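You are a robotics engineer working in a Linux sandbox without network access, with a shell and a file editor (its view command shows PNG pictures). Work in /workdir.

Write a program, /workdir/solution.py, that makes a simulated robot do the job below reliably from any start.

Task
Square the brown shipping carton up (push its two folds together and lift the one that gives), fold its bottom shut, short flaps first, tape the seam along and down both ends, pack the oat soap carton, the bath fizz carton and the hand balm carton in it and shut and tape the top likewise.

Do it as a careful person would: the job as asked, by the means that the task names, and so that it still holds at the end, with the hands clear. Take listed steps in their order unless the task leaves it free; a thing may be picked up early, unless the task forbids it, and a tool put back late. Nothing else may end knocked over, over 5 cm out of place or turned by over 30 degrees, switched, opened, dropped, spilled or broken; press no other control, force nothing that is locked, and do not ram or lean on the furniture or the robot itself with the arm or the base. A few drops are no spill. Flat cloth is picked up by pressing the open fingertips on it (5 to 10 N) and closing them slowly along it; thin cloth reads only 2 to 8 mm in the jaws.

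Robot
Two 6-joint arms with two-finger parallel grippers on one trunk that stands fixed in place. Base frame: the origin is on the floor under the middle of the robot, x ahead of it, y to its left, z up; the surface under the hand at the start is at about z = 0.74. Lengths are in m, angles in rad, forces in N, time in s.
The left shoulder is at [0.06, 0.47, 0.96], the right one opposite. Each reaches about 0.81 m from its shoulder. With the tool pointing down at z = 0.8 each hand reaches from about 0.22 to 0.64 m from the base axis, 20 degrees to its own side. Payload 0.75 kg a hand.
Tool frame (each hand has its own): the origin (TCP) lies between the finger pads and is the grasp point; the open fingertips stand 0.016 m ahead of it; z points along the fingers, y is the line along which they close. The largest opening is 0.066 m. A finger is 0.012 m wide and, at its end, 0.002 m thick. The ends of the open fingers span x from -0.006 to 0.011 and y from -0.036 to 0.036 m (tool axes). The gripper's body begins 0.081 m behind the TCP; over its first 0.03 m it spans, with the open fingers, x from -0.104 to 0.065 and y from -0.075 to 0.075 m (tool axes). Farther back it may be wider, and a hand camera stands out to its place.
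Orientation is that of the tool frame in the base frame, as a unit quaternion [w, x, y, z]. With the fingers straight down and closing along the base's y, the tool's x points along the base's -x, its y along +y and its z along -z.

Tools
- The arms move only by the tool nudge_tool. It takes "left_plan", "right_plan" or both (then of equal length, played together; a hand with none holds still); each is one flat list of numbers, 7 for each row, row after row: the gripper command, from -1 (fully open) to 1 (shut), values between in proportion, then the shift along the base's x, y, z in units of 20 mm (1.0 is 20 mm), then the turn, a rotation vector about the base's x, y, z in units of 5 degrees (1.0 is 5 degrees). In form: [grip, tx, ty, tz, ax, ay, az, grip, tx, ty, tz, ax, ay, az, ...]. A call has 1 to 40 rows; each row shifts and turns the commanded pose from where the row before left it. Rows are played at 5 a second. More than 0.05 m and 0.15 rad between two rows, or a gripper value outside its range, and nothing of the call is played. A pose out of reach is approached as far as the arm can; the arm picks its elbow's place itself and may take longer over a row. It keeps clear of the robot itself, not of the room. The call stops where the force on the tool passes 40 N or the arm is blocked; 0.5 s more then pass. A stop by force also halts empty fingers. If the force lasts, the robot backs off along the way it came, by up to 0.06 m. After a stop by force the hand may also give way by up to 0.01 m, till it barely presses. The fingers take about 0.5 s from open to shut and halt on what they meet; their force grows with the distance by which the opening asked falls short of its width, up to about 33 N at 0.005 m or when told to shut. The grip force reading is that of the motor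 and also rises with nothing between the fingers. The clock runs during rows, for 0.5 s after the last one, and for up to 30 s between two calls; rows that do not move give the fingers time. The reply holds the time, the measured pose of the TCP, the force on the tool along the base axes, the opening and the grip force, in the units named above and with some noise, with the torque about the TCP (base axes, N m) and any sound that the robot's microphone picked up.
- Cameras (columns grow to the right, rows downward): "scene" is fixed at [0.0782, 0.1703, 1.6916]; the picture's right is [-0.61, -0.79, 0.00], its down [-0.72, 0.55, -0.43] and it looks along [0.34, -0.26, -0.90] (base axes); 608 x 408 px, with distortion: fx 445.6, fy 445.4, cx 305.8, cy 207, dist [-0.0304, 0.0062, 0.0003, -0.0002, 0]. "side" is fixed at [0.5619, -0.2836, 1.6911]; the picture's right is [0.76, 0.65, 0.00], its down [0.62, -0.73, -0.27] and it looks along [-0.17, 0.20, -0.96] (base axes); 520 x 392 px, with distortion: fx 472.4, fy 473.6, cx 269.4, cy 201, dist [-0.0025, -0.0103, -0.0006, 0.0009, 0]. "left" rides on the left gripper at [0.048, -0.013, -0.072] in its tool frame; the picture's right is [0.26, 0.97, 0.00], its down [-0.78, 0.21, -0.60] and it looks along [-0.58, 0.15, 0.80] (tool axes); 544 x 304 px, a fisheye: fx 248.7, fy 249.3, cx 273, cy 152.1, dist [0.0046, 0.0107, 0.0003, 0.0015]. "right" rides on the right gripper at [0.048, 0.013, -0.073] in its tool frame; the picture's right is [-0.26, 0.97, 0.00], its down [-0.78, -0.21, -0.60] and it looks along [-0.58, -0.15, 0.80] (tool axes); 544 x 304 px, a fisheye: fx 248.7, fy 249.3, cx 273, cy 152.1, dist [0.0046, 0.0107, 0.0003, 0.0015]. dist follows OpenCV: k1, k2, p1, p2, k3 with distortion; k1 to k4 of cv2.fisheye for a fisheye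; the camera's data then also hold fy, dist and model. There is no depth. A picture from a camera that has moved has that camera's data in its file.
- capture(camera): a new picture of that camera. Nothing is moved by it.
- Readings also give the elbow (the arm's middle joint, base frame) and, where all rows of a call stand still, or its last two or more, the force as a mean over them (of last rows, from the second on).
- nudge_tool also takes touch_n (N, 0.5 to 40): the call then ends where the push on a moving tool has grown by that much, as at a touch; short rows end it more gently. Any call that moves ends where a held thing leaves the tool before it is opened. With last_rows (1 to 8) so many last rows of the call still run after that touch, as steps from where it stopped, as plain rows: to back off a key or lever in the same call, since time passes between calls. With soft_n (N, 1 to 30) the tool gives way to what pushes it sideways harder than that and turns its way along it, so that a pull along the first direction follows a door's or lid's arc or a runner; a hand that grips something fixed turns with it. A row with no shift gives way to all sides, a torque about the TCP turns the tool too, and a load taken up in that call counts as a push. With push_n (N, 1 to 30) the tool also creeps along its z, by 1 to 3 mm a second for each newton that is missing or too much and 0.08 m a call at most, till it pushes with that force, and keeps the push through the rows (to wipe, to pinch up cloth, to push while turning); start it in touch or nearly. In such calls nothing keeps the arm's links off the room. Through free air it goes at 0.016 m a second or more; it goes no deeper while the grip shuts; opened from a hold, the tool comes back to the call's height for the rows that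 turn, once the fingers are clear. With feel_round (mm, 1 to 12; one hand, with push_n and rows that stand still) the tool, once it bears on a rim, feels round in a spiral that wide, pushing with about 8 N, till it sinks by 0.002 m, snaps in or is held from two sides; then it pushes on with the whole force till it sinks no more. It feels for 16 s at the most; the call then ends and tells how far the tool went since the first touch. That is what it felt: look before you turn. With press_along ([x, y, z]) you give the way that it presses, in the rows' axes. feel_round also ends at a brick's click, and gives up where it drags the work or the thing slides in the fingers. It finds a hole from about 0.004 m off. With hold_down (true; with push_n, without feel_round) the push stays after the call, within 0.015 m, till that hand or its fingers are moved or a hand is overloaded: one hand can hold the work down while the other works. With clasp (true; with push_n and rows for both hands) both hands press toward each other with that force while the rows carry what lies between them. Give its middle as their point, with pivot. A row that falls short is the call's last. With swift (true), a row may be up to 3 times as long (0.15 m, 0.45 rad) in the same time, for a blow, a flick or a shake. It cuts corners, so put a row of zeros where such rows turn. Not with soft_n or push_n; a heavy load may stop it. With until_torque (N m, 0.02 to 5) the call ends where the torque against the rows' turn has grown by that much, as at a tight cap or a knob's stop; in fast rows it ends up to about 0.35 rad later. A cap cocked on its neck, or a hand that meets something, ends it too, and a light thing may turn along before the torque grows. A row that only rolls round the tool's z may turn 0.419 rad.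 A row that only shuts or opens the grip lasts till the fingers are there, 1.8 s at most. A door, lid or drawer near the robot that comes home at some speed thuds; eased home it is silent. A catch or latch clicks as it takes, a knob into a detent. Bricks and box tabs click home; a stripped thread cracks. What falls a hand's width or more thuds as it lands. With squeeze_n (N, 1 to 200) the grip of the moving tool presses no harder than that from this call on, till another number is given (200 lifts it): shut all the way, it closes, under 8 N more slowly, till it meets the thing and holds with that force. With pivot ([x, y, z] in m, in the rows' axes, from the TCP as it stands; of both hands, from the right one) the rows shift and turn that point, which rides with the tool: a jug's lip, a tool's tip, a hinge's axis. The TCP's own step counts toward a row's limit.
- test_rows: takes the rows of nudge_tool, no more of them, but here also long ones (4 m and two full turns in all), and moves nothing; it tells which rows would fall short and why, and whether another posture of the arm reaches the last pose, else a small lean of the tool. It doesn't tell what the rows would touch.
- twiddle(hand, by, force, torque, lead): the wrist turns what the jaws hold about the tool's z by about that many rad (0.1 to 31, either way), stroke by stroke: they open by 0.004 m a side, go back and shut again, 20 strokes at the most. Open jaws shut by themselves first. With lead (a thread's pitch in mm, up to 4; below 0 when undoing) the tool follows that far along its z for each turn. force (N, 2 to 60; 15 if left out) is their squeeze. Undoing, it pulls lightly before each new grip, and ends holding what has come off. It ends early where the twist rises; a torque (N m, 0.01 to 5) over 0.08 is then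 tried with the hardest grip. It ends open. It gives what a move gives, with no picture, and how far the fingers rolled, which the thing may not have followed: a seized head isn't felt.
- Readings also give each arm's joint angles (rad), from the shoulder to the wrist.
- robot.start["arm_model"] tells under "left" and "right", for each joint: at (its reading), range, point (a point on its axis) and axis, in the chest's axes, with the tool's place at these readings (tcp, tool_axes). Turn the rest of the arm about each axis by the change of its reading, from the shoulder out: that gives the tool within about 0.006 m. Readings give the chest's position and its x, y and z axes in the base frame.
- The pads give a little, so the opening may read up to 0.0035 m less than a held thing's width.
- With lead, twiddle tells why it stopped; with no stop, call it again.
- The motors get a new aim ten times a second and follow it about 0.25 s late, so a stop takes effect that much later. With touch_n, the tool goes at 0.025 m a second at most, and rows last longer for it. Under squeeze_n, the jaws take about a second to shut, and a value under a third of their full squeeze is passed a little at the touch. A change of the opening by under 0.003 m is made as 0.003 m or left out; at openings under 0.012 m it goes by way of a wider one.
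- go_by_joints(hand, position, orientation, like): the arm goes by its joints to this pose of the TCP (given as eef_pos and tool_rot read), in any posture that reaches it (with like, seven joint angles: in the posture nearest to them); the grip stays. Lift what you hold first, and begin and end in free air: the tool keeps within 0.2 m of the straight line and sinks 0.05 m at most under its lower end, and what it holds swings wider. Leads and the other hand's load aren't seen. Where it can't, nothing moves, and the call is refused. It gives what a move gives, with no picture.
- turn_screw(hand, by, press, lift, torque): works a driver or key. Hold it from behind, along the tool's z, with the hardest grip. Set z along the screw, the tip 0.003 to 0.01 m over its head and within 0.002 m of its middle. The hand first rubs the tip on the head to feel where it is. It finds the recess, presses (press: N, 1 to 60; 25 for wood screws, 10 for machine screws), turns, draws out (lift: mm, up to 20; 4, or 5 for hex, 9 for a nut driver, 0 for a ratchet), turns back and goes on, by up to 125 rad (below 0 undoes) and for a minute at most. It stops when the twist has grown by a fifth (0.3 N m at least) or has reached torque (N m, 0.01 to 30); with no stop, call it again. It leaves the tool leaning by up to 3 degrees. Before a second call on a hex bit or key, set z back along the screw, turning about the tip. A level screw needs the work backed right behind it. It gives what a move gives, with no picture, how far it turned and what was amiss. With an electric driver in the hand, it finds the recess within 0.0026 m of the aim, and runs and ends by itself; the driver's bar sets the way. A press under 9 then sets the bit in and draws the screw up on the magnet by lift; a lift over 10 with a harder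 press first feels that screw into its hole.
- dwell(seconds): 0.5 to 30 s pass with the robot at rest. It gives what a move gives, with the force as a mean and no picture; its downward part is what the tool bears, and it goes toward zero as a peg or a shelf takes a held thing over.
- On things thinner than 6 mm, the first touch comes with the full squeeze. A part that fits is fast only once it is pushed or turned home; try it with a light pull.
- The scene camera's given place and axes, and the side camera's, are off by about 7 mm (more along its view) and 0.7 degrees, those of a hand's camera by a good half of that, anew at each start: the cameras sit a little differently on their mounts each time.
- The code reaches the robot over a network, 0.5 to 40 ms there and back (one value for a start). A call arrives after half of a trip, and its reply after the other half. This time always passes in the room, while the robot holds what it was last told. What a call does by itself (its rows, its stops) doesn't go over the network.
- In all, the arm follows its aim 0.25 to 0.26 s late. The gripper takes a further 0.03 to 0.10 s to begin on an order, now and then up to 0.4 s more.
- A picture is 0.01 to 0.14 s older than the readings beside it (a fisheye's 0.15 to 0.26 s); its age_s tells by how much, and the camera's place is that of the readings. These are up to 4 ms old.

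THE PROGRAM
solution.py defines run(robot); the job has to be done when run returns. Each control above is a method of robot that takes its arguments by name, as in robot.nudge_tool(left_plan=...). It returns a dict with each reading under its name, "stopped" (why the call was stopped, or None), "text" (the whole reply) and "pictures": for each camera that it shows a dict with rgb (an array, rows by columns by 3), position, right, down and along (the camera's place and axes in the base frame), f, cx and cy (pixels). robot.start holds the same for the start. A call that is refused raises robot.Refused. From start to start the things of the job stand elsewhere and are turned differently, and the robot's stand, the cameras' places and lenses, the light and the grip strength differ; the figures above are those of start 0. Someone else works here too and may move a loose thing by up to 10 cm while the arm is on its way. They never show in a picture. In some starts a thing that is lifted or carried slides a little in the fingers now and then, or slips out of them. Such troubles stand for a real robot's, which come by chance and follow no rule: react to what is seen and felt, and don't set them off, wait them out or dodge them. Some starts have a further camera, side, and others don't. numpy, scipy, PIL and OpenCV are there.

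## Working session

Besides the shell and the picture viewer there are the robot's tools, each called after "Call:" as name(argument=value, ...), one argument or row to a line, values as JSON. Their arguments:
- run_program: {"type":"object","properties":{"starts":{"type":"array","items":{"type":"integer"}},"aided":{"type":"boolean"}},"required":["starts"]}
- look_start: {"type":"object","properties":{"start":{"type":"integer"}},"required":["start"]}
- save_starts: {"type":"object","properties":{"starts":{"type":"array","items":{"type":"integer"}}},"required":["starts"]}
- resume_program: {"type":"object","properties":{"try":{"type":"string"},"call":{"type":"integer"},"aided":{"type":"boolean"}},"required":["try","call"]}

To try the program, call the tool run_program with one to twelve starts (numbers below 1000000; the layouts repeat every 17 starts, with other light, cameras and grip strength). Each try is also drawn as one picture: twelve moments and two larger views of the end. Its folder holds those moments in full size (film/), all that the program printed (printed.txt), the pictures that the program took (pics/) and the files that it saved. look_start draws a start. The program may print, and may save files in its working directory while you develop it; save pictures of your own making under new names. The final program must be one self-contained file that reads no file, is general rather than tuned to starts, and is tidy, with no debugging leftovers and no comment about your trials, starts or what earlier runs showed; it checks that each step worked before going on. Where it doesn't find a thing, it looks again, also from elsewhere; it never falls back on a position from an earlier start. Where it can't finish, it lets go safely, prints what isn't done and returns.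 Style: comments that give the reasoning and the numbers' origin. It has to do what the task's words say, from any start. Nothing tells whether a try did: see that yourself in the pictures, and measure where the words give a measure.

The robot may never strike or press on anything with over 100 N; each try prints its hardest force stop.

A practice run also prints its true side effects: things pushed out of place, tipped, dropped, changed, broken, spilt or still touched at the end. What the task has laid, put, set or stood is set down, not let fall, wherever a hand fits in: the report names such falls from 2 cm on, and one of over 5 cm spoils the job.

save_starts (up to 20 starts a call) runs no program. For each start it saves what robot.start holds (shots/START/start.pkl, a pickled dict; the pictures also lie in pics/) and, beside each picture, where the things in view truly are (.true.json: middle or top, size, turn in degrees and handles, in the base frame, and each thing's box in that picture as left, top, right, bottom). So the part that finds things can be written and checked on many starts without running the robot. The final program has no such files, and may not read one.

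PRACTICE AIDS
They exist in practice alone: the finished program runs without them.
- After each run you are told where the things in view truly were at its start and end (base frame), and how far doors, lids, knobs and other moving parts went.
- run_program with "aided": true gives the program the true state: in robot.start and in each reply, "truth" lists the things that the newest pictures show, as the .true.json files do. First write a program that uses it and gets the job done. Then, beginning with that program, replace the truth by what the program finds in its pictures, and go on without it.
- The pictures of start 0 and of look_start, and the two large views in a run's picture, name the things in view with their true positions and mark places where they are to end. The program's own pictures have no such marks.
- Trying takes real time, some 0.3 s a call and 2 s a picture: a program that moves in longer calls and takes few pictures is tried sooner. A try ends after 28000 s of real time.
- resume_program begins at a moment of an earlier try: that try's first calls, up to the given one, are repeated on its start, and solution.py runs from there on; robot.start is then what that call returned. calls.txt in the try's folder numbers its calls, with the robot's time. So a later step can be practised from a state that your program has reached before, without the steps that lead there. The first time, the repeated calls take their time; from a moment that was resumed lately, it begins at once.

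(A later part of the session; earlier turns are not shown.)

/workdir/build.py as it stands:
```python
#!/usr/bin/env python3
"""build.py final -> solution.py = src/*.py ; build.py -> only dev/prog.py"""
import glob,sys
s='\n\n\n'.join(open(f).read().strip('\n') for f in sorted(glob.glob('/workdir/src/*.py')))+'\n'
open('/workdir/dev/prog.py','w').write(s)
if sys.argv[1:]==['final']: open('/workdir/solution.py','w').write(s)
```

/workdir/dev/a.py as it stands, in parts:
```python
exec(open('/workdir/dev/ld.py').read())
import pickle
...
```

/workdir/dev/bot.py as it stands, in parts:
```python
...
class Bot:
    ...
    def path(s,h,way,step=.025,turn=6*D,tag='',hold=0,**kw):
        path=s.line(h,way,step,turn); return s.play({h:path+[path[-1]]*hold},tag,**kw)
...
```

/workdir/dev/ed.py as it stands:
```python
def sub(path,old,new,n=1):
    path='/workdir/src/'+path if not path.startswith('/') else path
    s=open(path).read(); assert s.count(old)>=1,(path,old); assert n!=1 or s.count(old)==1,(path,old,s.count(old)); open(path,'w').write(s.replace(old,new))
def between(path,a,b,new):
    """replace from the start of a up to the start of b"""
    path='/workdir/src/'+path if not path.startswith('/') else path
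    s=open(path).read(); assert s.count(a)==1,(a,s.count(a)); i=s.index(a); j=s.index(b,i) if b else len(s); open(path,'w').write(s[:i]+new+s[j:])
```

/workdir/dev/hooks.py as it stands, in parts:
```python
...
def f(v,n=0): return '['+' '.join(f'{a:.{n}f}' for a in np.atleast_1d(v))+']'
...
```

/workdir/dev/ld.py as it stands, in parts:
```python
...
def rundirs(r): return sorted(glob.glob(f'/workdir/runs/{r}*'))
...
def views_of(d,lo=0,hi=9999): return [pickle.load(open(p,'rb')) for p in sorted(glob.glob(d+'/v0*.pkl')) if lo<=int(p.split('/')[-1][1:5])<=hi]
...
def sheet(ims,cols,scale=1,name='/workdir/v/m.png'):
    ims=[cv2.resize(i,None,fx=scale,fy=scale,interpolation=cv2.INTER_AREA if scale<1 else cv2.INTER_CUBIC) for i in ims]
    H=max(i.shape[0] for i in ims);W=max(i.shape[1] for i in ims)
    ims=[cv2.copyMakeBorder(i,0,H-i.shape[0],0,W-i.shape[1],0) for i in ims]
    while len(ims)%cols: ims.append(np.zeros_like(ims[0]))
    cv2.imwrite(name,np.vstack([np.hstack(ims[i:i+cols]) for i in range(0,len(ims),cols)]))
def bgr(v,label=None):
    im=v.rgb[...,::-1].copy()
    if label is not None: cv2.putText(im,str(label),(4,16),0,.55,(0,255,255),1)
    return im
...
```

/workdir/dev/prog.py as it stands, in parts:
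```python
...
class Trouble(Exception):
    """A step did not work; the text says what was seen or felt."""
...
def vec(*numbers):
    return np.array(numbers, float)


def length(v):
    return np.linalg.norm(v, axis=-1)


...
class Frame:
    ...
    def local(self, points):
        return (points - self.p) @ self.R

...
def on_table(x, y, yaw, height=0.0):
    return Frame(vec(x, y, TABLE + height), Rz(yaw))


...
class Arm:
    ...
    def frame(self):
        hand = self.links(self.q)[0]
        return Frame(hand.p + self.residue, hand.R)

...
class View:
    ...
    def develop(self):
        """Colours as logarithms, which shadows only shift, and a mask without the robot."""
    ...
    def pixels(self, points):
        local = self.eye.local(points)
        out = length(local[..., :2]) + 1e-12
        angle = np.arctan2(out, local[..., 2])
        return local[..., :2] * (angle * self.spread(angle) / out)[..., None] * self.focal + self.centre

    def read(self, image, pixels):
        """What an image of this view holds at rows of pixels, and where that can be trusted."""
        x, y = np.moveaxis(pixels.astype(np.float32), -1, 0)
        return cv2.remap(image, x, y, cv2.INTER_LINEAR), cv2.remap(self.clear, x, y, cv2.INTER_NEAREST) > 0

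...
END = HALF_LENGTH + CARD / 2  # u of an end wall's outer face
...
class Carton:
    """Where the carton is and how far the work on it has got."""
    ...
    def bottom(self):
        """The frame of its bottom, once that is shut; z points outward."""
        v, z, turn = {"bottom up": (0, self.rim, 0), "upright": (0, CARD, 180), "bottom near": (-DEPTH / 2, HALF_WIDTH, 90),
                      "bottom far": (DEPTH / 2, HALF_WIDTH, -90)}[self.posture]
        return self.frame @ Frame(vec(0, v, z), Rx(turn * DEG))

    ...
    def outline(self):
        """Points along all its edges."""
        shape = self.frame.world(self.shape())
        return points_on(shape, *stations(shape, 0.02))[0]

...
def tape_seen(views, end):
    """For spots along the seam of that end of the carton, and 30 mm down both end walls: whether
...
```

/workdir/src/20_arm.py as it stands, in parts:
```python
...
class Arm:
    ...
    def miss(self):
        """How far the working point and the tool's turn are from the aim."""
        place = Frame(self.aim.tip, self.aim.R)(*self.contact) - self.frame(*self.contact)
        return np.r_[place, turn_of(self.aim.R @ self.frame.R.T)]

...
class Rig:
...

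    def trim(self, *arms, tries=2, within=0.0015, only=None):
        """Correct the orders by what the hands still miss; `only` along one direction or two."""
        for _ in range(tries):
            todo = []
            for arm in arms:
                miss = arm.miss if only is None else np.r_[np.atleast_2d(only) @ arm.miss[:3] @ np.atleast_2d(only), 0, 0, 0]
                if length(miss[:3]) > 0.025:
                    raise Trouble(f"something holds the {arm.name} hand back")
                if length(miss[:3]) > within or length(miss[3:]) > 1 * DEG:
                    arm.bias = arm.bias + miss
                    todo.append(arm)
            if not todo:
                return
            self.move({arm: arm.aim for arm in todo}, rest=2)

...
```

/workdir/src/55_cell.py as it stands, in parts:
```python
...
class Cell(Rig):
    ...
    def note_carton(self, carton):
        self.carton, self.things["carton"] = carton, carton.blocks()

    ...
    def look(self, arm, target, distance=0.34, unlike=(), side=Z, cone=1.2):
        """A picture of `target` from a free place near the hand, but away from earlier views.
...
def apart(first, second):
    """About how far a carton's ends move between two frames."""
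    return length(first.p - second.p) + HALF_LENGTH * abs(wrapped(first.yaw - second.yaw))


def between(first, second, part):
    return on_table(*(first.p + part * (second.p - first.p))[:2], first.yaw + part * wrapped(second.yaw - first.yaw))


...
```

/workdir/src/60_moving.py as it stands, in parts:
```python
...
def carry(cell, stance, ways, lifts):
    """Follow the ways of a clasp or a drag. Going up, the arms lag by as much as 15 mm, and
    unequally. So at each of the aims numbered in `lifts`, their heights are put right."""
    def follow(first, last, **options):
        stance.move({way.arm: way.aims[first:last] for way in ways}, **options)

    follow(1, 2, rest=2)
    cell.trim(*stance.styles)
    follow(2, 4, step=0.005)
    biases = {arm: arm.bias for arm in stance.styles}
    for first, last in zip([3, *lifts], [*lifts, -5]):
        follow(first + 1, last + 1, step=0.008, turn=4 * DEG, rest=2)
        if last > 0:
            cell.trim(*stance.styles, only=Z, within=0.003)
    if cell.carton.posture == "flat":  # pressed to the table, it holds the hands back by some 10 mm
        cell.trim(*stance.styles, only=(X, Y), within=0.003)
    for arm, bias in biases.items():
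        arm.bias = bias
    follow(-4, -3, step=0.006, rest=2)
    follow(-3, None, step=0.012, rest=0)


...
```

```bash
cd /workdir && python3 - <<'E'
import sys; sys.path.insert(0,'/workdir/dev')
from ed import *
sub('20_arm.py','def trim(self, *arms, tries=2, within=0.0015, only=None):','def trim(self, *arms, tries=2, within=0.0015, only=None, at_most=0.025):')
sub('20_arm.py','if length(miss[:3]) > 0.025:','if length(miss[:3]) > at_most:')
sub('60_moving.py','''it holds the hands back by some 10 mm
        cell.trim(*stance.styles, only=(X, Y), within=0.003)''','''it holds the hands back by 10 to 30 mm
        cell.trim(*stance.styles, only=(X, Y), within=0.003, at_most=0.045)''')
E
cat src/66_taping.py src/64_flaps.py
```

```text
# ======================================================================================
# The tape gun. Gripped at the front of its handle, it swings down between the pads until
# the handle meets the hand's bracket. So it stands upright under a slanting hand.
# ======================================================================================

def gun_grip(droop, along=0.0, across=0.0, deeper=0.0):
    """The gun's frame in the tool's axes, by its droop in degrees and its shift in the fingers."""
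    R = Ry(-droop * DEG) @ Rx(np.pi)
    return Frame(-R @ vec(along - 0.185, HANDLE[1] + across, -0.017 - deeper), R)


FLAT, DROOP = 3, 49  # degrees: as the gun is picked up, and at the stop
HANGING = gun_grip(DROOP)
ROLL_RIMS = np.vstack([ring(0.054, ROLL + 0.026 * Z), ring(0.054, ROLL - 0.024 * Z)])
GUN_POINTS = np.vstack([*(block.skin() for block in gun_blocks(BASE)[1:]), ROLL_RIMS[:, 0]])


def at_the_gun(cell, site, hanging=(DROOP,)):
    """The way in the lying gun's frame, from above down to the grip. On the last part of it the
    gun's nose rests on the table and the gun turns in the fingers."""
    def aim(tilt, droop, up=0.0):
        hand = Frame(up * Z, Ry(tilt * DEG)) @ gun_grip(droop, *hanging[1:]).inverse()
        return Aim(hand.p, hand.R)

    turning = [aim(tilt, FLAT + (hanging[0] - FLAT) * (tilt / 28) ** 1.5, 0.0001 * tilt) for tilt in (28, 21, 14, 7, 0)]
    # From far out, the shoulder cannot lift it straight up: it is drawn in at the same time.
    inward = np.clip(length(site.p - cell.right.shoulder) - 0.6, 0, 0.1) * X
    return Way(cell.right, [aim(28, hanging[0], 0.06).shifted(-inward), *turning], (0, 6, -6, 12, -12), touches=("tape gun",))


def spot_gun(cell):
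    near, views = cell.things["tape gun"][0].frame.p, []
    for reach in 0.21, 0.3, 0.4, 0.5:
        for _ in range(2):
            views += cell.look(cell.right, near, 0.2 + 0.4 * reach, views)
        gun = find_gun(views, near, reach)
        if gun:
            return cell.note_gun(on_table(*gun.p[:2], gun.yaw, GUN_HEIGHT))
    raise Trouble("cannot find the tape gun")


def hold_gun(cell):
    """See how the gun sits in the hand, and from now on aim with its roller."""
    right, view = cell.right, View(cell, cell.right)
    shape, images = np.vstack([GUN_SHAPE, ROLL_RIMS]), tones([view])
    # First as it usually settles; then as if it had slid along the pads or partly out of them.
    guesses = [(48 + 450 * out, along, 0.002, 0.002 - out) for out in (0, 0.007, 0.013) for along in (0.003, -0.006, 0.012)]
    numbers, found, _ = max((fit(lambda *n: (view.hand @ gun_grip(*n)).world(shape), guess, (2, 0.005, 0.001, 0.004), images, (12, 8, 5, 3))
                             for guess in guesses), key=lambda result: result[1])
    cell.hanging = numbers if found > 0.33 else guesses[0]
    grip = gun_grip(*cell.hanging)
    right.contact, right.load, right.held = grip.p, (grip(*GUN_MIDDLE), GUN_WEIGHT), grip.world(GUN_POINTS)
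    if found <= 0.33 or abs(numbers[0] - DROOP) > 10 or length(numbers[1:]) > 0.018:
        raise Trouble("the tape gun does not sit well in the hand")
    return grip


def fetch_gun(cell):
    right = cell.right
    spot_gun(cell)
    way = at_the_gun(cell, cell.gun)
    grasp = way.aims[-1].but(gap=0.05)
    stance = Stance(cell, cell.gun, replace(way, aims=[grasp.shifted(0.09 * Z), *way.aims[::-1]]))
    still_there(View(cell, right), cell.gun, GUN_SHAPE, "tape gun")
    stance.move({right: grasp.shifted(0.04 * Z)}, rest=2)
    cell.trim(right)
    stance.move({right: grasp}, step=0.005, rest=2, touch_n=A_TOUCH)
    cell.trim(right)
    cell.grip(right, 0, squeeze_n=16)  # half the full squeeze lets the gun's own weight turn it
    if not 0.015 < right.gap < 0.028:
        raise Trouble("the fingers missed the tape gun's handle")
    del cell.things["tape gun"]
    cell.home, cell.hanging = cell.home or cell.gun, (DROOP,)
    right.cargo, right.held, right.put_back = "tape gun", HANGING.world(GUN_POINTS), partial(return_gun, cell)
    stance.move({right: way.aims[::-1]}, step=0.008, rest=5)
    cell.grip(right, 0, squeeze_n=200)
    hold_gun(cell)


def return_gun(cell):
    """Lay the gun down where it belongs, and see that it lies there."""
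    right, way = cell.right, at_the_gun(cell, cell.home, cell.hanging)
    _, style, bend = cell.judge(way, cell.home)
    aims = [aim.within(cell.home, *style) for aim in way.aims]
    cell.travel({cell.left: parked(cell.left), right: (aims[0], bend)})
    cell.trim(right, tries=1)
    cell.move({right: aims[1:3]}, step=0.008, rest=0)
    right.contact, right.load = np.zeros(3), NO_LOAD
    cell.move({right: aims[3:]}, step=0.006, rest=2)
    cell.trim(right, only=Z)
    right.forget_held()
    cell.note_gun(cell.home)
    cell.grip(right, 0.05)
    cell.move({right: right.aim.shifted(0.09 * Z)}, step=0.012)
    spot_gun(cell)
    # Half of the 5 cm and 30 degrees that count as out of place, since the gun is used twice.
    if length(cell.gun(*GUN_MIDDLE) - cell.home(*GUN_MIDDLE)) < 0.024 and abs(wrapped(cell.gun.yaw - cell.home.yaw)) < 14 * DEG:
        cell.home = None


def tidy_gun(cell):
    fetch_gun(cell)
    return_gun(cell)


def roller_at(u, z, lean=0.0, push=(0, 0), grip=HANGING):
    """The aim that has the roller there, over the seam. The gun leans (degrees) toward -u."""
    hand = Frame(vec(u, 0, z), Ry((90 - lean) * DEG) @ Rx(90 * DEG)) @ grip.inverse()
    return Aim(hand.p, hand.R, 0.0, vec(push[0], 0, push[1]))


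# On the far wall the gun leans so far that the roll clears the carton's edge, and the blade
# the tape. They meet at a lean of about 48 degrees, or 54 if the gun gives in the fingers.
LEANING = 60


def taping(cell):
    stages = ((0.17, -0.03, 0), (0.145, -0.05, 0), (0.126, 0.016, 0), (0, 0.016, 0), (-0.1, 0.016, 0), (-0.1, 0.016, 25),
              (-0.1, 0.016, LEANING), (-0.13, -0.05, LEANING), (-0.145, -0.055, 40), (-0.145, 0.03, 30))
    return Way(cell.right, [roller_at(*stage) for stage in stages],
               held=HANGING.world(GUN_POINTS), load=(HANGING(*GUN_MIDDLE), GUN_WEIGHT))


def run_tape(cell):
    """Roll the tape up one end wall, along the seam and down the other end wall, and cut it.

    It sticks only where the roller has pressed it with some 5 N; more than that from the side
    pries the jaws open. The left hand weighs the carton down against this force.
    """
    left, right = cell.arms
    stance = Stance(cell, cell.carton.mouth, taping(cell))
    stance.styles[left] = 0, 0
    grip, wall, top = hold_gun(cell), END + ROLLER, CARD / 2 + ROLLER
    pressed = wall - 0.011  # where the roller reads when it presses, as the gun gives in the fingers

    def lead(arm, aims, onward=(), bearing=None, step=0.005):
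        # A lag is made up for in the `onward` directions alone: tape does not wind back, and a
        # slack loop gets under the blade. Until it is cut, the tape ties the gun to the carton.
        # So the stroke goes on after a hitch, and the pictures tell afterwards how it came out.
        try:
            stance.move({arm: aims}, step=step, turn=(2.5 if arm is right else 5) * DEG, rest=2)
            for direction in onward:
                if arm.miss[:3] @ stance.site.R @ direction > 0.003:
                    cell.trim(arm, tries=1, only=stance.site.R @ direction)
            if bearing is not None:
                cell.bear(arm, stance.site.R @ bearing, tries=2 if bearing is Z else 1)
        except Trouble as trouble:
            if right.held is None:
                raise
            print(f"While taping: {trouble}")
            return False
        return True

    def roll_to(*stages, **options):
        return lead(right, [roller_at(*stage, grip=grip) for stage in stages], **options)

    stance.move({right: roller_at(wall + 0.02, -0.052, grip=grip), left: ASTRIDE.but(push=-20 * Z)}, step=0.005, rest=2)
    cell.trim(right)
    cell.sounds = ""
    roll_to((wall, -0.052), (pressed, -0.048, 0, (-4.8, 0)), bearing=X)
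    roll_to((pressed, -0.04, 0, (-4.8, 2)), (pressed, -0.003, 0, (-4.5, 2)), onward=[Z])
    # A roller that presses on a corner jumps off it to either side, so corners are taken lightly.
    # If it still slips back down the wall, it comes down farther in.
    for inset in 0.02, 0.035, 0.05:
        roll_to((wall, top + 0.004, 0, (-2, 2)), onward=[Z])
        roll_to((END - inset, top + 0.004, 0, (-1, 0)), onward=[-X, X])
        lead(left, ASTRIDE.but(push=-13 * Z))
        if roll_to((END - inset, top, 0, (-1, -8)), bearing=Z):
            break
    roll_to((0.045, top, 0, (-2, -8)), onward=[-X], bearing=Z)
    if "rip" not in cell.sounds:
        raise Trouble("the tape was not heard to unwind")

    # These 60 mm of tape keep the flaps down, so the left hand can let the gun pass. It has to be
    # back before the roller nears the far end, where the tape's pull would tip the carton.
    lead(left, [ASTRIDE, ASTRIDE.shifted(0.04 * Z)], step=0.01)
    left.bias = np.zeros(6)
    lead(left, ASIDE, step=0.015)
    roll_to((-0.047, top, 0, (-2, -8)), onward=[-X], bearing=Z)
    lead(left, [PINNING.shifted(0.01 * Z), PINNING, PINNING.but(push=-12 * Z)], bearing=Z, step=0.008)
    roll_to((-0.086, top, 0, (-2, -8)), *((-0.088, top, lean, (0, -7)) for lean in np.linspace(10, LEANING, 6)), bearing=Z)
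    roll_to((0.009 - END, top, LEANING, (-1, -7)), onward=[-X])
    z = np.clip(stance.site.local(right.frame(*grip.p))[2], -0.02, top - 0.003)  # lower if it has jumped off
    roll_to((-wall - 0.002, z, LEANING, (-1, 0)), onward=[-X])
    lead(left, PINNING.but(push=-20 * Z))
    z = min(z, -0.008)
    roll_to((-wall - 0.002, z, LEANING, (0, -1)), onward=[-Z])
    roll_to((-pressed, z, LEANING, (4.3, -1)), bearing=X, step=0.002)
    roll_to((-pressed, -0.041, LEANING, (4.3, -2)), onward=[-Z])

    # Raising the handle brings the blade down on the taut tape. Any lower on the wall, the
    # roll would meet the carton's edge first; in case it still does, the second try is higher.
    cell.sounds = ""
    for z, lean in itertools.product((-0.043, -0.031), range(53, 28, -3)):
        roll_to((-pressed, z, lean, (3.5, -2)))
        if "snap" in cell.sounds:
            break
    roll_to((-wall, z, lean), (-0.145, -0.055, min(lean, 43)), (-0.145, 0.06, 30), step=0.012)
    lead(left, [PINNING, PINNING.shifted(0.05 * Z)], step=0.01)
    if "snap" not in cell.sounds:
        raise Trouble("the tape was not heard to be cut")


def tape_holds(cell):
    """Whether stuck tape covers the seam and goes down both end walls."""
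    mouth, views = cell.carton.mouth, []
    for cone in 0.35, 0.6, 0.6:  # glare can bleach it from one side
        for arm in cell.arms:
            views += cell.look(arm, mouth(arm.side * 0.07, 0, 0), 0.25, views, mouth.R @ vec(arm.side, 0, 1.1), cone)
        if tape_seen(views, mouth).all():
            return True
    print("The tape does not cover the seam and both ends.")
    return False
# ======================================================================================
# Folding the flaps. Aims are given in the frame of the carton's mouth, at the hinges' height.
# Opposite flaps are pushed at the same time, so that the light carton stays where it is.
# ======================================================================================

def on_flap(hinge, out, angle, radius, off, force):
    """A point `off` a flap's outer face and a force square onto it, at an angle in degrees."""
    along = np.cos(angle * DEG) * Z - np.sin(angle * DEG) * out
    normal = np.cos(angle * DEG) * out + np.sin(angle * DEG) * Z
    return hinge + radius * along + off * normal, -force * normal


def at_short_flap(arm, angle, off=0.003, force=0.0, gap=None, radius=0.05):
    """The inner finger on the flap. The outer one passes down just outside the end wall."""
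    gap = gap or np.interp(angle, (100, 130), (WIDEST, 0.054))
    out, R = arm.side * X, slanted(90 + 90 * arm.side, 22, 90 * arm.side)
    point, push = on_flap(HALF_LENGTH * out - UNDER * Z, out, angle, radius, off, force)
    return Aim(point + gap / 2 * R[:, 1] * np.sign(R[:, 1] @ out), R, gap, push)


def tucking(cell):
    return [Way(arm, [at_short_flap(arm, 0, 0.03, radius=0.11), *(at_short_flap(arm, angle, 0.015) for angle in (0, 60, 130)),
                      at_short_flap(arm, 90, 0.06)], spins=EITHER_WAY) for arm in cell.arms]


def at_long_flap(arm, angle, off=0.006, force=0.0, radius=0.055):
    """The left hand, shut, has the far flap. The right one's open fingers keep the carton straight."""
    out = -arm.side * Y
    point, push = on_flap(HALF_WIDTH * out, out, angle, radius, off, force)
    return Aim(point, slanted(90, 28, 180), WIDEST, push) if arm.side > 0 else Aim(point, slanted(-55, 35), 0, push)


# The left hand astride the seam, holding both flaps for the tape to begin; then waiting
# aside; then pinning the carton beside the tape.
ASTRIDE = Aim(vec(-0.04, 0, CARD / 2), slanted(-35, 35), WIDEST)
ASIDE = Aim(vec(-0.01, 0.12, 0.06), slanted(-70, 48), 0.05)
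PINNING = ASIDE.but(tip=vec(0.005, 0.051, CARD / 2))


def folding(cell):
    after = {cell.left: [ASTRIDE, ASTRIDE.shifted(0.04 * Z), ASIDE, PINNING], cell.right: []}
    return [Way(arm, [at_long_flap(arm, 0, 0.035, radius=0.1), *(at_long_flap(arm, angle, 0.015) for angle in (0, 45, 90)),
                      *after[arm]]) for arm in cell.arms]


def at_the_mouth(cell, ways):
    """The same ways in the carton's own frame."""
    return [replace(way, aims=[aim.shifted(cell.carton.rim * Z) for aim in way.aims]) for way in ways]


def closing_needs(cell):
    return Needs(at_the_mouth(cell, [taping(cell), *folding(cell), *tucking(cell)]),
                 cell.carton.frame.local(cell.carton.outline()), on_table(0.36, -0.13, -32 * DEG))


def stand_at_the_mouth(cell, ways):
    stance = stand_by(cell, *at_the_mouth(cell, ways))
    stance.site = cell.carton.mouth
    return stance


def tuck(cell):
    """Fold the short flaps in so far that they spring back to level, where they let the long ones pass.

    They come back by 60 to 70 degrees. So from 130 degrees on, each hand pinches its flap against
    the end wall: first to a gap that means 160 degrees, and if that proves too little, closer.
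    """
    for closest in 0.022, 0.016, 0.011:
        stance = stand_at_the_mouth(cell, tucking(cell))
        stance.move({arm: at_short_flap(arm, 0, 0.016) for arm in cell.arms}, rest=2)
        cell.trim(*cell.arms)
        for angles in (0, 10, 20, 30, 45), (60, 75, 90), (100, 110, 120, 130):
            stance.move({arm: [at_short_flap(arm, angle, force=min(4, angle / 5)) for angle in angles] for arm in cell.arms},
                        step=0.005, rest=2)
            cell.trim(*cell.arms, tries=1, within=0.004)
        for angle, gap in zip((140, 148, 155, 160), np.geomspace(0.046, closest, 4)):
            stance.move({arm: at_short_flap(arm, angle, gap=gap) for arm in cell.arms}, step=0.004, rest=3, squeeze_n=12)
        stance.move({arm: at_short_flap(arm, 130) for arm in cell.arms}, step=0.006, rest=2)
        stance.move({way.arm: [at_short_flap(way.arm, 90, 0.02), way.aims[-1], way.aims[0]] for way in tucking(cell)}, step=0.01)
        locate(cell, cell.carton.but(flaps=TUCKED))
        if cell.carton.flaps[:2].min() > 83 * DEG:
            return
    raise Trouble("the short flaps do not stay down")


def fold(cell):
    """Fold the long flaps down. They spring back, so the left hand stays on them."""
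    left, right = cell.arms
    stance = stand_at_the_mouth(cell, folding(cell))
    stance.move({arm: at_long_flap(arm, 0, 0.014) for arm in cell.arms}, rest=2)
    cell.trim(left, right)
    for angles in (0, 8, 16), (23, 30), (40, 50), (60, 70), (80, 90):
        stance.move({arm: [at_long_flap(arm, angle, force=np.clip((angle - rest) / 3, 0, 6)) for angle in angles]
                     for arm, rest in zip((right, left), cell.carton.flaps[2:] / DEG)}, step=0.005, rest=2)
        cell.trim(left, right, tries=1, within=0.003)
    for arm in cell.arms:
        arm.bias = np.zeros(6)
    # The right hand shuts to make room, and pins the carton while the left one slides astride.
    stance.move({right: at_long_flap(right, 90, CARD / 2, 4, 0.047).but(gap=0), left: at_long_flap(left, 90, force=5)}, step=0.004, rest=2)
    stance.move({right: at_long_flap(right, 90, CARD / 2, 12, 0.047).but(gap=0)})
    lightly = ASTRIDE.but(push=-4 * Z).shifted(0.004 * Z)
    stance.move({left: [lightly.but(gap=0).shifted(vec(0.01, 0.02, 0)), lightly.but(gap=0.04), lightly]}, step=0.004, turn=3 * DEG, rest=2)
    cell.trim(left, within=0.006, only=stance.site.R @ Y)
    left.bias = np.zeros(6)
    stance.move({left: ASTRIDE.but(push=-14 * Z)}, rest=2)
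    cell.bear(left, Z)
    stance.move({right: [at_long_flap(right, 90, 0.02, 0, 0.04).but(gap=0),
                         at_long_flap(right, 90, 0.1, radius=-0.02).shifted(0.06 * X)]}, step=0.012)
    cell.note_carton(cell.carton.but(flaps=SHUT))
    locate(cell, cell.carton)
    if cell.carton.flaps[2:].min() < 80 * DEG:
        raise Trouble("a long flap is not down")
```

```bash
cd /workdir && W=170 ./sf 069_start15 325 412 | grep -v "fold\|tuck"
```

```text
#325 nu lead:1911 t447 r[464 -191 1.101] e[-5 5 3][0 0 1] F[4 -2 -5] w23  heard: rip
#326 nu lead:1911 t449 r[470 -195 1.126] e[-13 10 8][1 1 0] F[-2 -1 -6] w22  heard: rip
#327 nu lead:1911 t451 r[446 -180 1.118] e[-10 6 1][1 1 0] F[3 1 -3] w22 
#328 nu lead:1914 t452 r[456 -189 1.123] e[2 -2 5][0 0 0] F[-2 -1 -5] w22 
#329 nu lead:1911 t454 l[317 -108 924] e[14 5 5][0 0 1] F[4 -2 12] w65 
#330 nu lead:1911 t455 r[459 -190 1.114] e[4 -5 0][0 1 -1] F[2 -2 8] w22 
#331 nu bear:502 t456 r[459 -191 1.114] e[3 -5 0][0 1 -1] F[2 -1 9] w22 
#332 nu lead:1911 t459 r[413 -161 1.113] e[-2 -1 -1][0 1 0] F[2 0 5] w22  heard: rip, rip
#333 nu lead:1911 t462 l[301 -113 958] e[-1 1 -1][1 0 0] F[0 -1 -2] w66 
#334 nu lead:1911 t465 l[393 -024 978] e[2 3 1][0 0 0] F[-2 3 0] w52 
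#335 nu lead:1911 t470 r[333 -114 1.112] e[-4 -1 -1][0 1 0] F[2 1 4] w22  heard: rip, rip, rip
#336 nu bear:502 t471 r[333 -114 1.112] e[-4 -2 -1][0 1 0] F[2 1 6] w22 
#337 nu lead:1911 t475 l[366 -095 926] e[-2 -2 7][0 0 -0] F[-2 3 20] w52 
#338 nu bear:502 t476 l[367 -093 926] e[-1 0 7][0 0 -0] F[-1 1 12] w52 
#339 nu lead:1911 t484 r[199 -032 1.097] e[2 -3 1][0 0 0] F[0 -2 4] w22  heard: rip
#340 nu lead:1911 t488 r[151 -004 1.048] e[1 -6 -3][-1 1 0] F[1 -2 2] w22 
#341 nu bear:502 t489 r[151 -004 1.047] e[1 -6 -3][0 1 0] F[0 0 2] w22 
#342 nu lead:1911 t491 r[136 005 1.045] e[-1 -6 -6][0 1 0] F[2 -3 2] w22 
#343 nu lead:1911 t493 r[116 017 1.045] e[0 -2 -1][1 0 0] F[1 -3 -4] w22 
#344 nu lead:1911 t494 l[366 -094 926] e[-2 0 7][1 0 -0] F[2 -1 29] w52 
#345 nu lead:1911 t496 r[117 017 1.026] e[0 -3 -5][1 1 0] F[-1 1 -4] w22 
#346 nu lead:1911 t498 r[129 010 1.022] e[1 -5 -9][1 1 -1] F[-5 4 -6] w23  heard: snap, rip
#347 nu bear:502 t500 r[130 010 1.028] e[1 -6 -3][1 0 -1] F[-1 -1 -6] w24 
#348 nu lead:1911 t502 r[130 010 992] e[1 -6 -5][1 0 -1] F[-2 3 -4] w24 
#349 nu lead:1911 t504 r[144 003 1.002] e[3 -7 -7][0 0 -1] F[-3 4 -5] w24 
#350 nu lead:1911 t505 r[151 -002 1.009] e[3 -7 -8][0 0 -1] F[-3 4 -5] w23  heard: snap
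#351 nu lead:1911 t510 r[170 -013 1.149] e[3 -3 -3][0 0 -0] F[0 1 -6] w23 
#352 nu lead:1911 t513 l[366 -094 968] e[-2 0 -1][1 0 -1] F[1 0 -2] w52 
DID run_tape
#361 nu return_gun:1856 t525 r[425 -621 898] e[0 1 0][0 0 0] F[0 0 -3] w22 
#362 nu return_gun:1857 t528 r[424 -622 822] e[5 -4 6][-1 -1 0] F[-3 1 -2] w22 
#363 nu return_gun:1859 t531 r[413 -618 750] e[-2 1 0][0 1 0] F[-2 0 13] w22 
#364 nu return_gun:1863 t532 r[413 -617 747] e[-2 2 -3][0 0 0] F[0 -1 1] w50 
#365 nu return_gun:1864 t535 r[414 -618 837] e[-1 1 -4][1 1 0] F[1 0 -2] w50 
   find bottom up n2 (0.06,) found 0.72 at [338 -132] -32.2 off [-1 2] -0.8 truth [-2 -4] -0.2 h-0.1 skew -0.2 flaps [90 90 92 91] 0.2s
#387 ca peek:47 t557   C[0.3, -195, 866] y-32 t90 bB90 bT1 bW91 fB90 fT0 lB93 lT-0 lW89 rB93 rW89
STEP closing its bottom close wall 570s
PRINT The tape does not cover the seam and both ends.
```

```bash
cd /workdir && W=200 ./sf 069_start15 570 700; cat /tmp/s1.txt /tmp/s2.txt
```

```text
   find bottom up n2 (0.06,) found 0.70 at [356 -161] -84.4 off [1 2] -0.1 truth [2 -3] -0.4 h-1.4 skew 0.1 flaps [90 90 90 90] 0.2s
   confirm bottom up found 0.59 off [0.1 2.7] 0.2 truth [3 -1] -0.2
#587 nu carry:1445 t869 l[345 -032 845] e[-1 0 -1][0 0 -0] F[-1 1 2] w0 | r[373 -288 845] e[0 0 -1][0 0 0] F[-2 1 2] w0 
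#588 nu carry:1446 t870 l[347 -033 846] e[1 0 -0][0 0 0] F[-1 2 0] w0 
#589 nu carry:1447 t872 l[347 -049 844] e[-1 -1 1][0 0 0] F[-3 15 1] w0 | r[370 -274 842] e[-1 0 -1][0 0 0] F[2 -14 2] w0 
#590 nu carry:1450 t874 l[345 -048 855] e[-2 -1 -8][1 0 0] F[1 7 -4] w0 | r[370 -273 861] e[-1 1 -2][0 0 0] F[3 -11 -2] w0 
#591 nu carry:1452 t875 l[345 -048 863] e[-3 -1 0][1 0 0] F[0 9 -3] w0 
#592 nu carry:1450 t877 l[346 -047 888] e[-1 0 -1][1 0 0] F[1 9 -3] w0 | r[368 -273 886] e[-3 1 -2][0 0 0] F[3 -12 -2] w0 
#593 nu carry:1450 t880 l[345 -047 886] e[-3 1 -2][1 1 0] F[-2 13 -3] w0 | r[369 -272 888] e[-2 1 -1][0 0 0] F[2 -12 -1] w0 
#594 nu carry:1450 t887 l[348 -048 897] e[0 -1 9][0 0 0] F[-2 13 1] w0 | r[371 -273 886] e[0 0 -3][0 0 0] F[3 -13 -3] w0 
#595 nu carry:1457 t891 l[349 -047 819] e[1 0 1][0 0 0] F[-3 13 1] w0 | r[372 -273 816] e[1 1 -1][0 0 -0] F[0 -10 1] w0 
#596 nu carry:1458 t894 l[343 002 912] e[0 0 -5][1 1 0] F[2 -2 -2] w0 | r[376 -323 915] e[0 1 -2][0 0 0] F[0 0 -2] w0 
   find bottom up n4 (0.12,) found 0.70 at [364 -160] -83.9 off [0 4] 0.3 truth [2 -157] 0.1 h1.3 skew 0.2 flaps [90 90 90 90] 0.3s
   find upright n4 (0.12,) found 0.70 at [363 -160] -84.1 off [0 4] 0.0 truth [2 -4] -0.1 h-0.9 skew -1.6
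   find bottom near n4 (0.12,) found 0.46 at [328 -164] -83.5 off [0 -31] 0.6 truth [2 -39] 0.5 h18.6 skew 0.3
   find bottom far n4 (0.12,) found 0.47 at [404 -155] -83.2 off [-1 45] 1.0 truth [1 37] 0.8 h18.5 skew 0.2
   find bottom up n6 (0.2,) found 0.66 at [364 -160] -83.7 off [0 5] 0.4 truth [2 -156] 0.3 h-1.1 skew 0.3 flaps [90 90 90 90] 0.5s
   find upright n6 (0.2,) found 0.72 at [363 -160] -83.9 off [0 4] 0.3 truth [2 -3] 0.1 h-0.7 skew -1.6
   find bottom near n6 (0.2,) found 0.42 at [337 -167] -83.6 off [4 -23] 0.5 truth [6 -30] 0.4 h19.4 skew -1.2
   find bottom far n6 (0.2,) found 0.42 at [411 -157] -82.9 off [2 52] 1.2 truth [4 45] 1.1 h19.0 skew -1.1
PRINT Trouble while turning it over: cannot find the carton
#619 ca peek:47 t918   C[443, -0.15, 792] y-84 t90 bB90 bT1 bW92 fT-0 lB90 lT-0 lW88 rB91 rT0 rW88
STEP turning it over recover wall 914s
#620 nu back_off:2238 t922 l[301 006 1.006] e[1 -1 -4][1 0 0] F[2 -5 0] w66 | r[350 -339 1.014] e[1 -1 0][0 0 -0] F[0 1 -1] w66 
   find bottom up n4 (0.12,) found 0.72 at [365 -160] -83.8 off [0 6] 0.3 truth [2 -156] 0.2 h-1.8 skew -0.7 flaps [90 90 90 90] 0.3s
   find upright n4 (0.12,) found 0.73 at [363 -160] -83.7 off [0 4] 0.5 truth [2 -4] 0.3 h-0.6 skew -2.1
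   find bottom near n4 (0.12,) found 0.40 at [335 -167] -82.8 off [4 -25] 1.3 truth [6 -32] 1.2 h14.9 skew -1.0
   find bottom far n4 (0.12,) found 0.45 at [408 -159] -83.7 off [3 49] 0.5 truth [5 42] 0.3 h10.8 skew 0.1
   find bottom up n6 (0.2,) found 0.71 at [363 -160] -83.3 off [0 4] 0.9 truth [2 -157] 0.7 h-0.1 skew -0.1 flaps [90 90 90 90] 0.5s
   find upright n6 (0.2,) found 0.69 at [363 -160] -83.7 off [0 4] 0.4 truth [2 -3] 0.3 h-1.1 skew -2.1
   find bottom near n6 (0.2,) found 0.42 at [335 -167] -83.4 off [4 -24] 0.8 truth [5 -32] 0.6 h18.7 skew -1.4
   find bottom far n6 (0.2,) found 0.42 at [409 -160] -84.1 off [5 50] 0.0 truth [6 43] -0.1 h16.4 skew -2.1
PRINT Trouble while turning it over: cannot find the carton
#639 ca peek:47 t940   C[443, -0.15, 792] y-84 t90 bB90 bT1 bW92 fB90 fT-0 lT-0 lW88 rB91 rT0 rW88
STEP turning it over recover wall 934s
#640 nu back_off:2238 t945 l[294 -108 1.059] e[0 0 -1][0 0 0] F[-1 3 -2] w66 | r[491 -342 980] e[0 -1 0][0 0 -0] F[-2 1 0] w66 
   find bottom up n4 (0.12,) found 0.66 at [363 -160] -83.9 off [0 4] 0.3 truth [2 -157] 0.1 h-0.9 skew 0.3 flaps [90 90 90 90] 0.4s
   find upright n4 (0.12,) found 0.70 at [362 -160] -83.9 off [0 3] 0.3 truth [1 -4] 0.1 h-0.2 skew -1.2
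   find bottom near n4 (0.12,) found 0.36 at [334 -168] -83.9 off [4 -25] 0.2 truth [6 -33] 0.1 h20.1 skew -1.5
   find bottom far n4 (0.12,) found 0.41 at [409 -160] -84.9 off [4 50] -0.8 truth [6 42] -0.9 h9.2 skew 0.2
#653 ca peek:47 t956   C[443, -0.15, 792] y-84 t90 bB90 bT1 bW92 fB90 fT-0 lB90 lT-0 lW88 rB91 rT0 rW88
STEP packing the oat soap carton pack wall 946s
   confirm upright found 0.72 off [0.0 1.1] -0.0 truth [1 -3] 0.1
#670 nu carry:1445 t979 l[349 -032 826] e[-1 0 1][0 0 -0] F[-3 1 0] w0 | r[376 -288 825] e[-1 0 -0][0 0 0] F[1 0 1] w0 
#671 nu carry:1446 t980 l[350 -032 825] e[0 -1 0][0 0 0] F[-2 3 2] w0 
#672 nu carry:1447 t982 l[354 -047 826] e[3 0 1][0 0 1] F[-3 11 0] w0 | r[375 -274 824] e[-1 -1 -1][0 0 0] F[-2 -11 0] w0 
#673 nu carry:1450 t985 l[351 -078 825] e[6 2 0][0 0 1] F[-2 11 1] w0 | r[370 -305 824] e[-1 1 -1][0 0 0] F[3 -8 -2] w0 
#674 nu carry:1457 t986 l[351 -078 825] e[6 2 0][0 0 1] F[-3 10 0] w0 | r[370 -306 824] e[-1 0 -1][0 0 0] F[3 -8 -2] w0 
#675 nu carry:1458 t989 l[341 -039 897] e[1 1 -8][1 1 0] F[2 -3 -1] w0 | r[376 -346 905] e[1 -1 0][0 0 0] F[1 -1 -2] w0 
   find upright n2 (0.06,) found 0.71 at [360 -193] -84.3 off [0 2] -0.8 truth [3 -3] 0.7 h-1.1 skew -1.9
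   there oat  [-0.9 -0.7 -0.3] -0.8 truth [-3 -2 4] -0.4
#687 nu pick_up:2067 t1001 l[343 171 801] e[1 0 2][0 0 0] F[0 -1 2] w66 
#688 nu pick_up:2068 t1002 l[342 172 798] e[1 1 -1][0 0 -0] F[-1 1 1] w66 
   there oat  [-0.1 -1.0 -1.4] 0.2 truth [-2 -2 3] -0.2
#691 nu pick_up:2070 t1006 l[342 172 763] e[0 1 -1][0 0 0] F[0 0 1] w66 
#692 nu pick_up:2072 t1008 l[341 172 762] e[0 1 -2][0 0 0] F[1 -1 4] w51 
#693 nu pick_up:2078 t1010 l[340 173 829] e[-1 2 -5][1 0 0] F[1 0 -3] w51 
#695 nu set_down:2093 t1013 l[308 012 788] e[-1 -1 1][0 0 -0] F[0 0 -1] w51 
#696 nu set_down:2094 t1014 l[308 013 786] e[-1 1 -1][0 0 0] F[-3 4 0] w51 
#697 nu set_down:2094 t1016 l[311 013 788] e[2 0 1][0 0 0] F[-2 1 -1] w51 
#698 nu set_down:2093 t1018 l[311 012 754] e[2 -1 1][0 0 0] F[-1 -1 2] w51 
#699 nu set_down:2094 t1019 l[311 012 754] e[2 -1 1][0 0 -0] F[0 -1 8] w51 
#700 nu set_down:2094 t1020 l[311 012 754] e[2 -1 1][0 0 -0] F[2 -2 9] w51 
0: dr>(361 -92 -85) 1.00   roll(361 -92 -85) 1.00   close>(343 -129 -32) 1.00   turn>(342 -139 -87) 1.00   pack>(346 -167 -86) 1.00  9: dr>(405 -157 -95) 1.00   roll>(408 -159 -103) 1.00   close>(364 -150 -35) 1.00   turn>(461 -182 -88) 0.92   pack>(350 -249 -84) 1.00  
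```

```bash
cd /workdir/dev && cat > a.py <<'E'
exec(open('/workdir/dev/ld.py').read())
d=rundirs('069_start15')[0]
V=views_of(d,597,653); c=Carton(on_table(.363,-.160,-83.9*DEG),'upright')
ims=[]
for v in V:
    v.develop() if hasattr(v,'develop') else None
    print(v.n,f(c.frame.local(v.eye.p)*1e3),tape_seen([v],c.bottom)[:6].astype(int))
    im=bgr(v,v.n)
    for s in -1,1:
        u=v.pixels(c.bottom(s*END,0,-.02)[None])[0]; cv2.circle(im,(int(u[0]),int(u[1])),2,(255,0,0),-1)
    ims.append(im)
sheet(ims[:12],3,.8)
E
python3 a.py
```

```text
601 [-152 -206 307] [0 0 0 0 0 0]
605 [229 117 304] [0 0 0 0 0 0]
608 [-84 -110 396] [0 0 0 0 0 0]
611 [128 41 396] [0 0 0 0 0 0]
615 [-225 -64 327] [0 0 0 0 0 0]
618 [211 -58 346] [0 0 0 0 0 0]
623 [-216 -106 327] [0 0 1 0 0 0]
626 [226 -58 331] [0 0 0 0 0 0]
629 [-110 -208 333] [0 0 0 0 0 0]
632 [158 21 385] [0 0 0 0 0 0]
635 [-69 -84 410] [0 0 0 0 0 0]
638 [238 140 282] [0 0 0 0 0 0]
643 [-75 -192 356] [0 0 0 0 0 0]
646 [166 131 345] [0 0 0 0 1 1]
649 [-194 -89 344] [1 1 1 0 0 0]
652 [35 27 422] [0 0 0 0 0 0]
```

View /workdir/v/m.png

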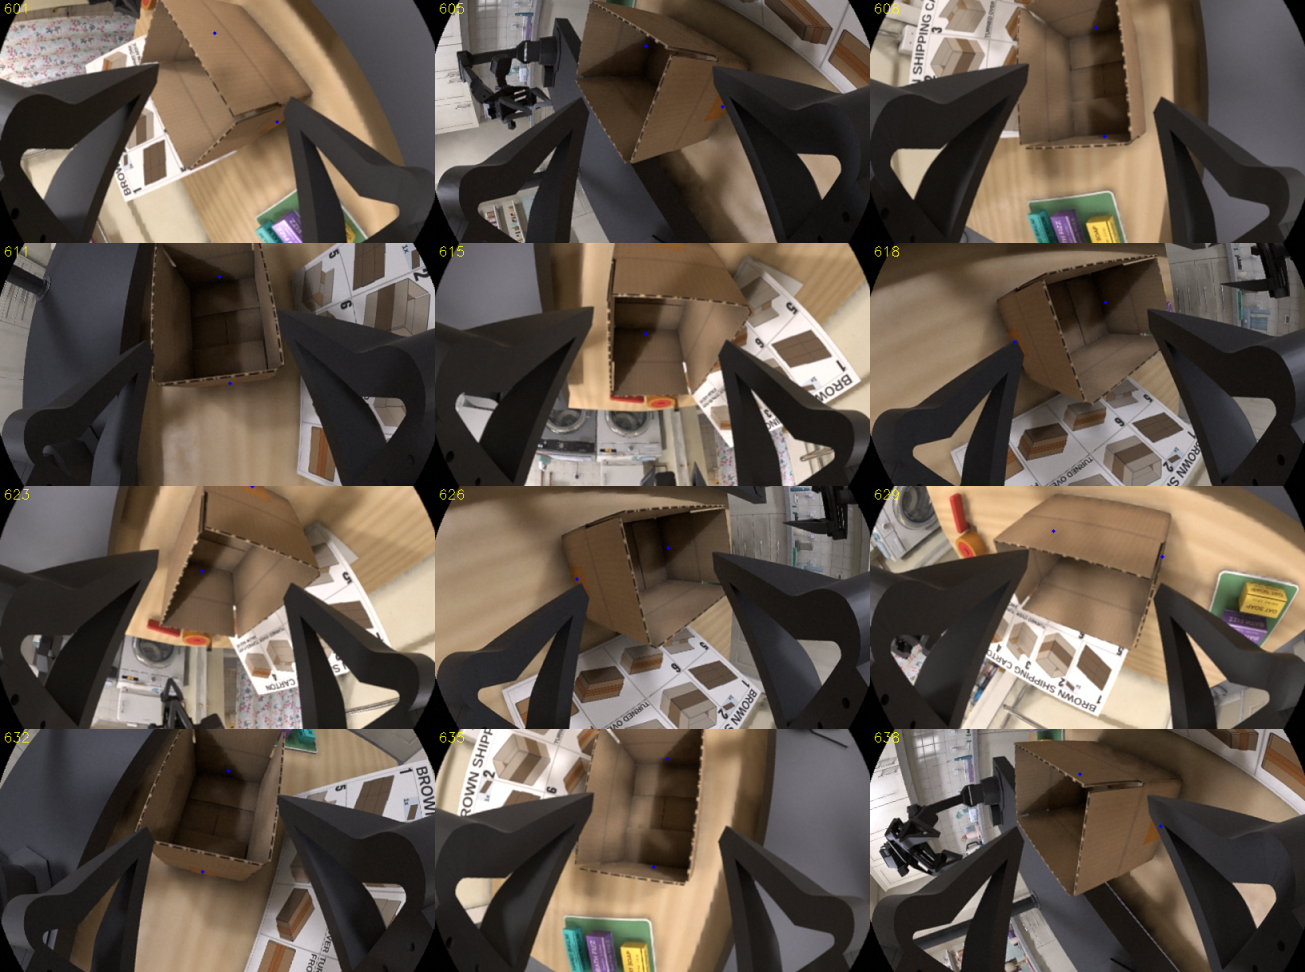

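```bash
cd /workdir && python3 - <<'E'
import sys; sys.path.insert(0,'/workdir/dev')
from ed import *
between('55_cell.py','def locate(','def apart(','''def bottom_confirmed(cell, carton, views):
    """Whether tape shows where this carton would have its bottom. If need be, views of its ends are added."""
    for arm in cell.arms:
        if tape_seen(views, carton.bottom).sum() < 3:
            views += cell.look(arm, carton.bottom(arm.side * END, 0, -0.02), 0.28, views, carton.frame.R @ vec(arm.side, 0, 1), 0.5)
    return tape_seen(views, carton.bottom).sum() >= 3


def locate(cell, *expected):
    """Find the carton, in one of the expected states, with both hands' cameras from ever more places."""
    # Once the bottom is shut, the outlines do not tell it from the top; its tape does.
    views, by_tape = [], cell.sealed and len({state.posture for state in expected}) > 1
    for reach in 0.06, 0.12, 0.2:
        for arm in cell.arms:
            views += cell.look(arm, expected[0].outline().mean(0), unlike=views)
        if len(views) > 2 or len(expected) == 1:
            for carton, found, _ in sorted((find_carton(views, state, reach) for state in expected), key=lambda result: -result[1]):
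                if found > 0.55 and (not by_tape or bottom_confirmed(cell, carton, views)):
                    return cell.note_carton(carton)
    raise Trouble("cannot find the carton")


''')
E
./build.py; cd dev; python3 sh.py 069_start5 069_start12; grep -n "find\|STEP" ../runs/069_start5/log.txt | sed -n '/oat/,/bath/p' | cut -c1-130 | head -20;  cat /tmp/s1.txt /tmp/s2.txt
```

```text
069/5 #165 bottom  F 9/6 7/8 d229 leave 1/4 off [1 -1] 0.5 
069/5 #362 bottom  F 14/9 14/10 d229 leave 4/1 off [2 2] -0.4 
069/5 #388 bottom  F 12/13 15/14 d228 leave 3/3 off [-1 4] -0.8 
069/5 #425 upright F 15/8 13/9 d229 leave 6/2 off [-0 0] -1.9 
069/5 #521 upright F 2/7 2/6 d229 leave 5/1 off [-2 2] -1.7 
069/5 #544 upright F 9/8 9/8 d229 leave 5/2 off [-2 2] -1.8 
069/5 #567 upright F 4/9 5/9 d229 leave 4/2 off [1 3] -2.8 
069/5 #590 upright F 5/8 5/8 d229 leave 5/2 off [-1 2] -2.7 
069/5 #613 upright F 13/9 12/9 d229 leave 5/2 off [-4 2] -2.2 
069/5 #710 upright F 5/9 3/8 d230 leave 4/2 off [1 1] -1.2 
069/5 #802 upright F 5/8 5/7 d230 leave 3/6 off [1 -0] -1.6 
069/12 #184 bottom  F 10/5 7/8 d231 leave 2/3 off [1 -2] 0.7 
069/12 #381 bottom  F 13/11 14/10 d232 leave 4/2 off [-14 15] 7.5 <<<
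069/12 #405 bottom  F 15/9 14/8 d230 leave 5/2 off [9 -63] -1.1 <<<
069/12 #435 bottom  F 13/9 14/10 d229 leave 5/1 off [1 3] 0.5 
069/12 #462 bottom  F 8/11 16/15 d228 leave 3/2 off [2 5] -0.2 
069/12 #709 upright F 11/7 12/8 d233 leave 4/2 off [2 -1] -1.0 
448:STEP packing the oat soap carton pack wall 617s
480:   find upright n2 (0.06,) found 0.79 at [360 -263] -83.5 off [-0 0] -1.9 truth [7 -4] -0.5 h-0.1 skew -3.2 flaps [0 0 0 0] 0.
506:STEP packing the oat soap carton pack wall 671s
549:   find upright n2 (0.06,) found 0.73 at [360 -261] -84.0 off [-2 1] -0.5 truth [5 -4] -1.0 h-1.3 skew -0.8 flaps [0 0 0 0] 0.
552:STEP packing the oat soap carton pack wall 712s
558:STEP packing the bath fizz carton pack wall 714s
0: dr>(361 -92 -85) 1.00   roll(361 -92 -85) 1.00   close>(343 -129 -32) 1.00   turn>(342 -139 -87) 1.00   pack>(346 -167 -86) 1.00   close(346 -167 -86) -1.55 r0.8-stall:-1.6 l1.0q3:-1.0 [best -0.54] 29s
1: dr(404 -140 -52) -0.32 C-platf:-0.3 C-leafl:0.6 [best 0.37] st>(413 -143 -59) 1.00   roll>(414 -144 -63) 1.00   close>(364 -145 -36) 1.00   turn>(366 -145 -82) 1.00   pack>(366 -167 -81) 1.00   close(366 -167 -81) -1.66 r0.8-stall:-1.7 l1.0q3:-1.0 [best -1.00] 24s
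2: dr(314 -236 -69) -2.14 C-platf:-2.1 r1.1-tape :0.5 l0.1-platf:0.6 [best -0.32] st>(364 -222 -77) 0.74   roll>(380 -215 -71) 1.00   close>(344 -167 -35) 1.00  9: dr>(405 -157 -95) 1.00   roll>(408 -159 -103) 1.00   close>(364 -150 -35) 1.00   turn>(461 -182 -88) 0.92   pack>(350 -249 -84) 1.00   close>(392 -164 -33) 0.32 l1.3q3:0.3 r4.0q3:0.8 r0.0-leafl:0.9  64s
10: dr>(430 -151 -95) 1.00   roll(430 -151 -95) 1.00   close>(361 -149 -36) 1.00   turn>(364 -147 -82) 1.00   pack(364 -147 -82) 0.70  
```

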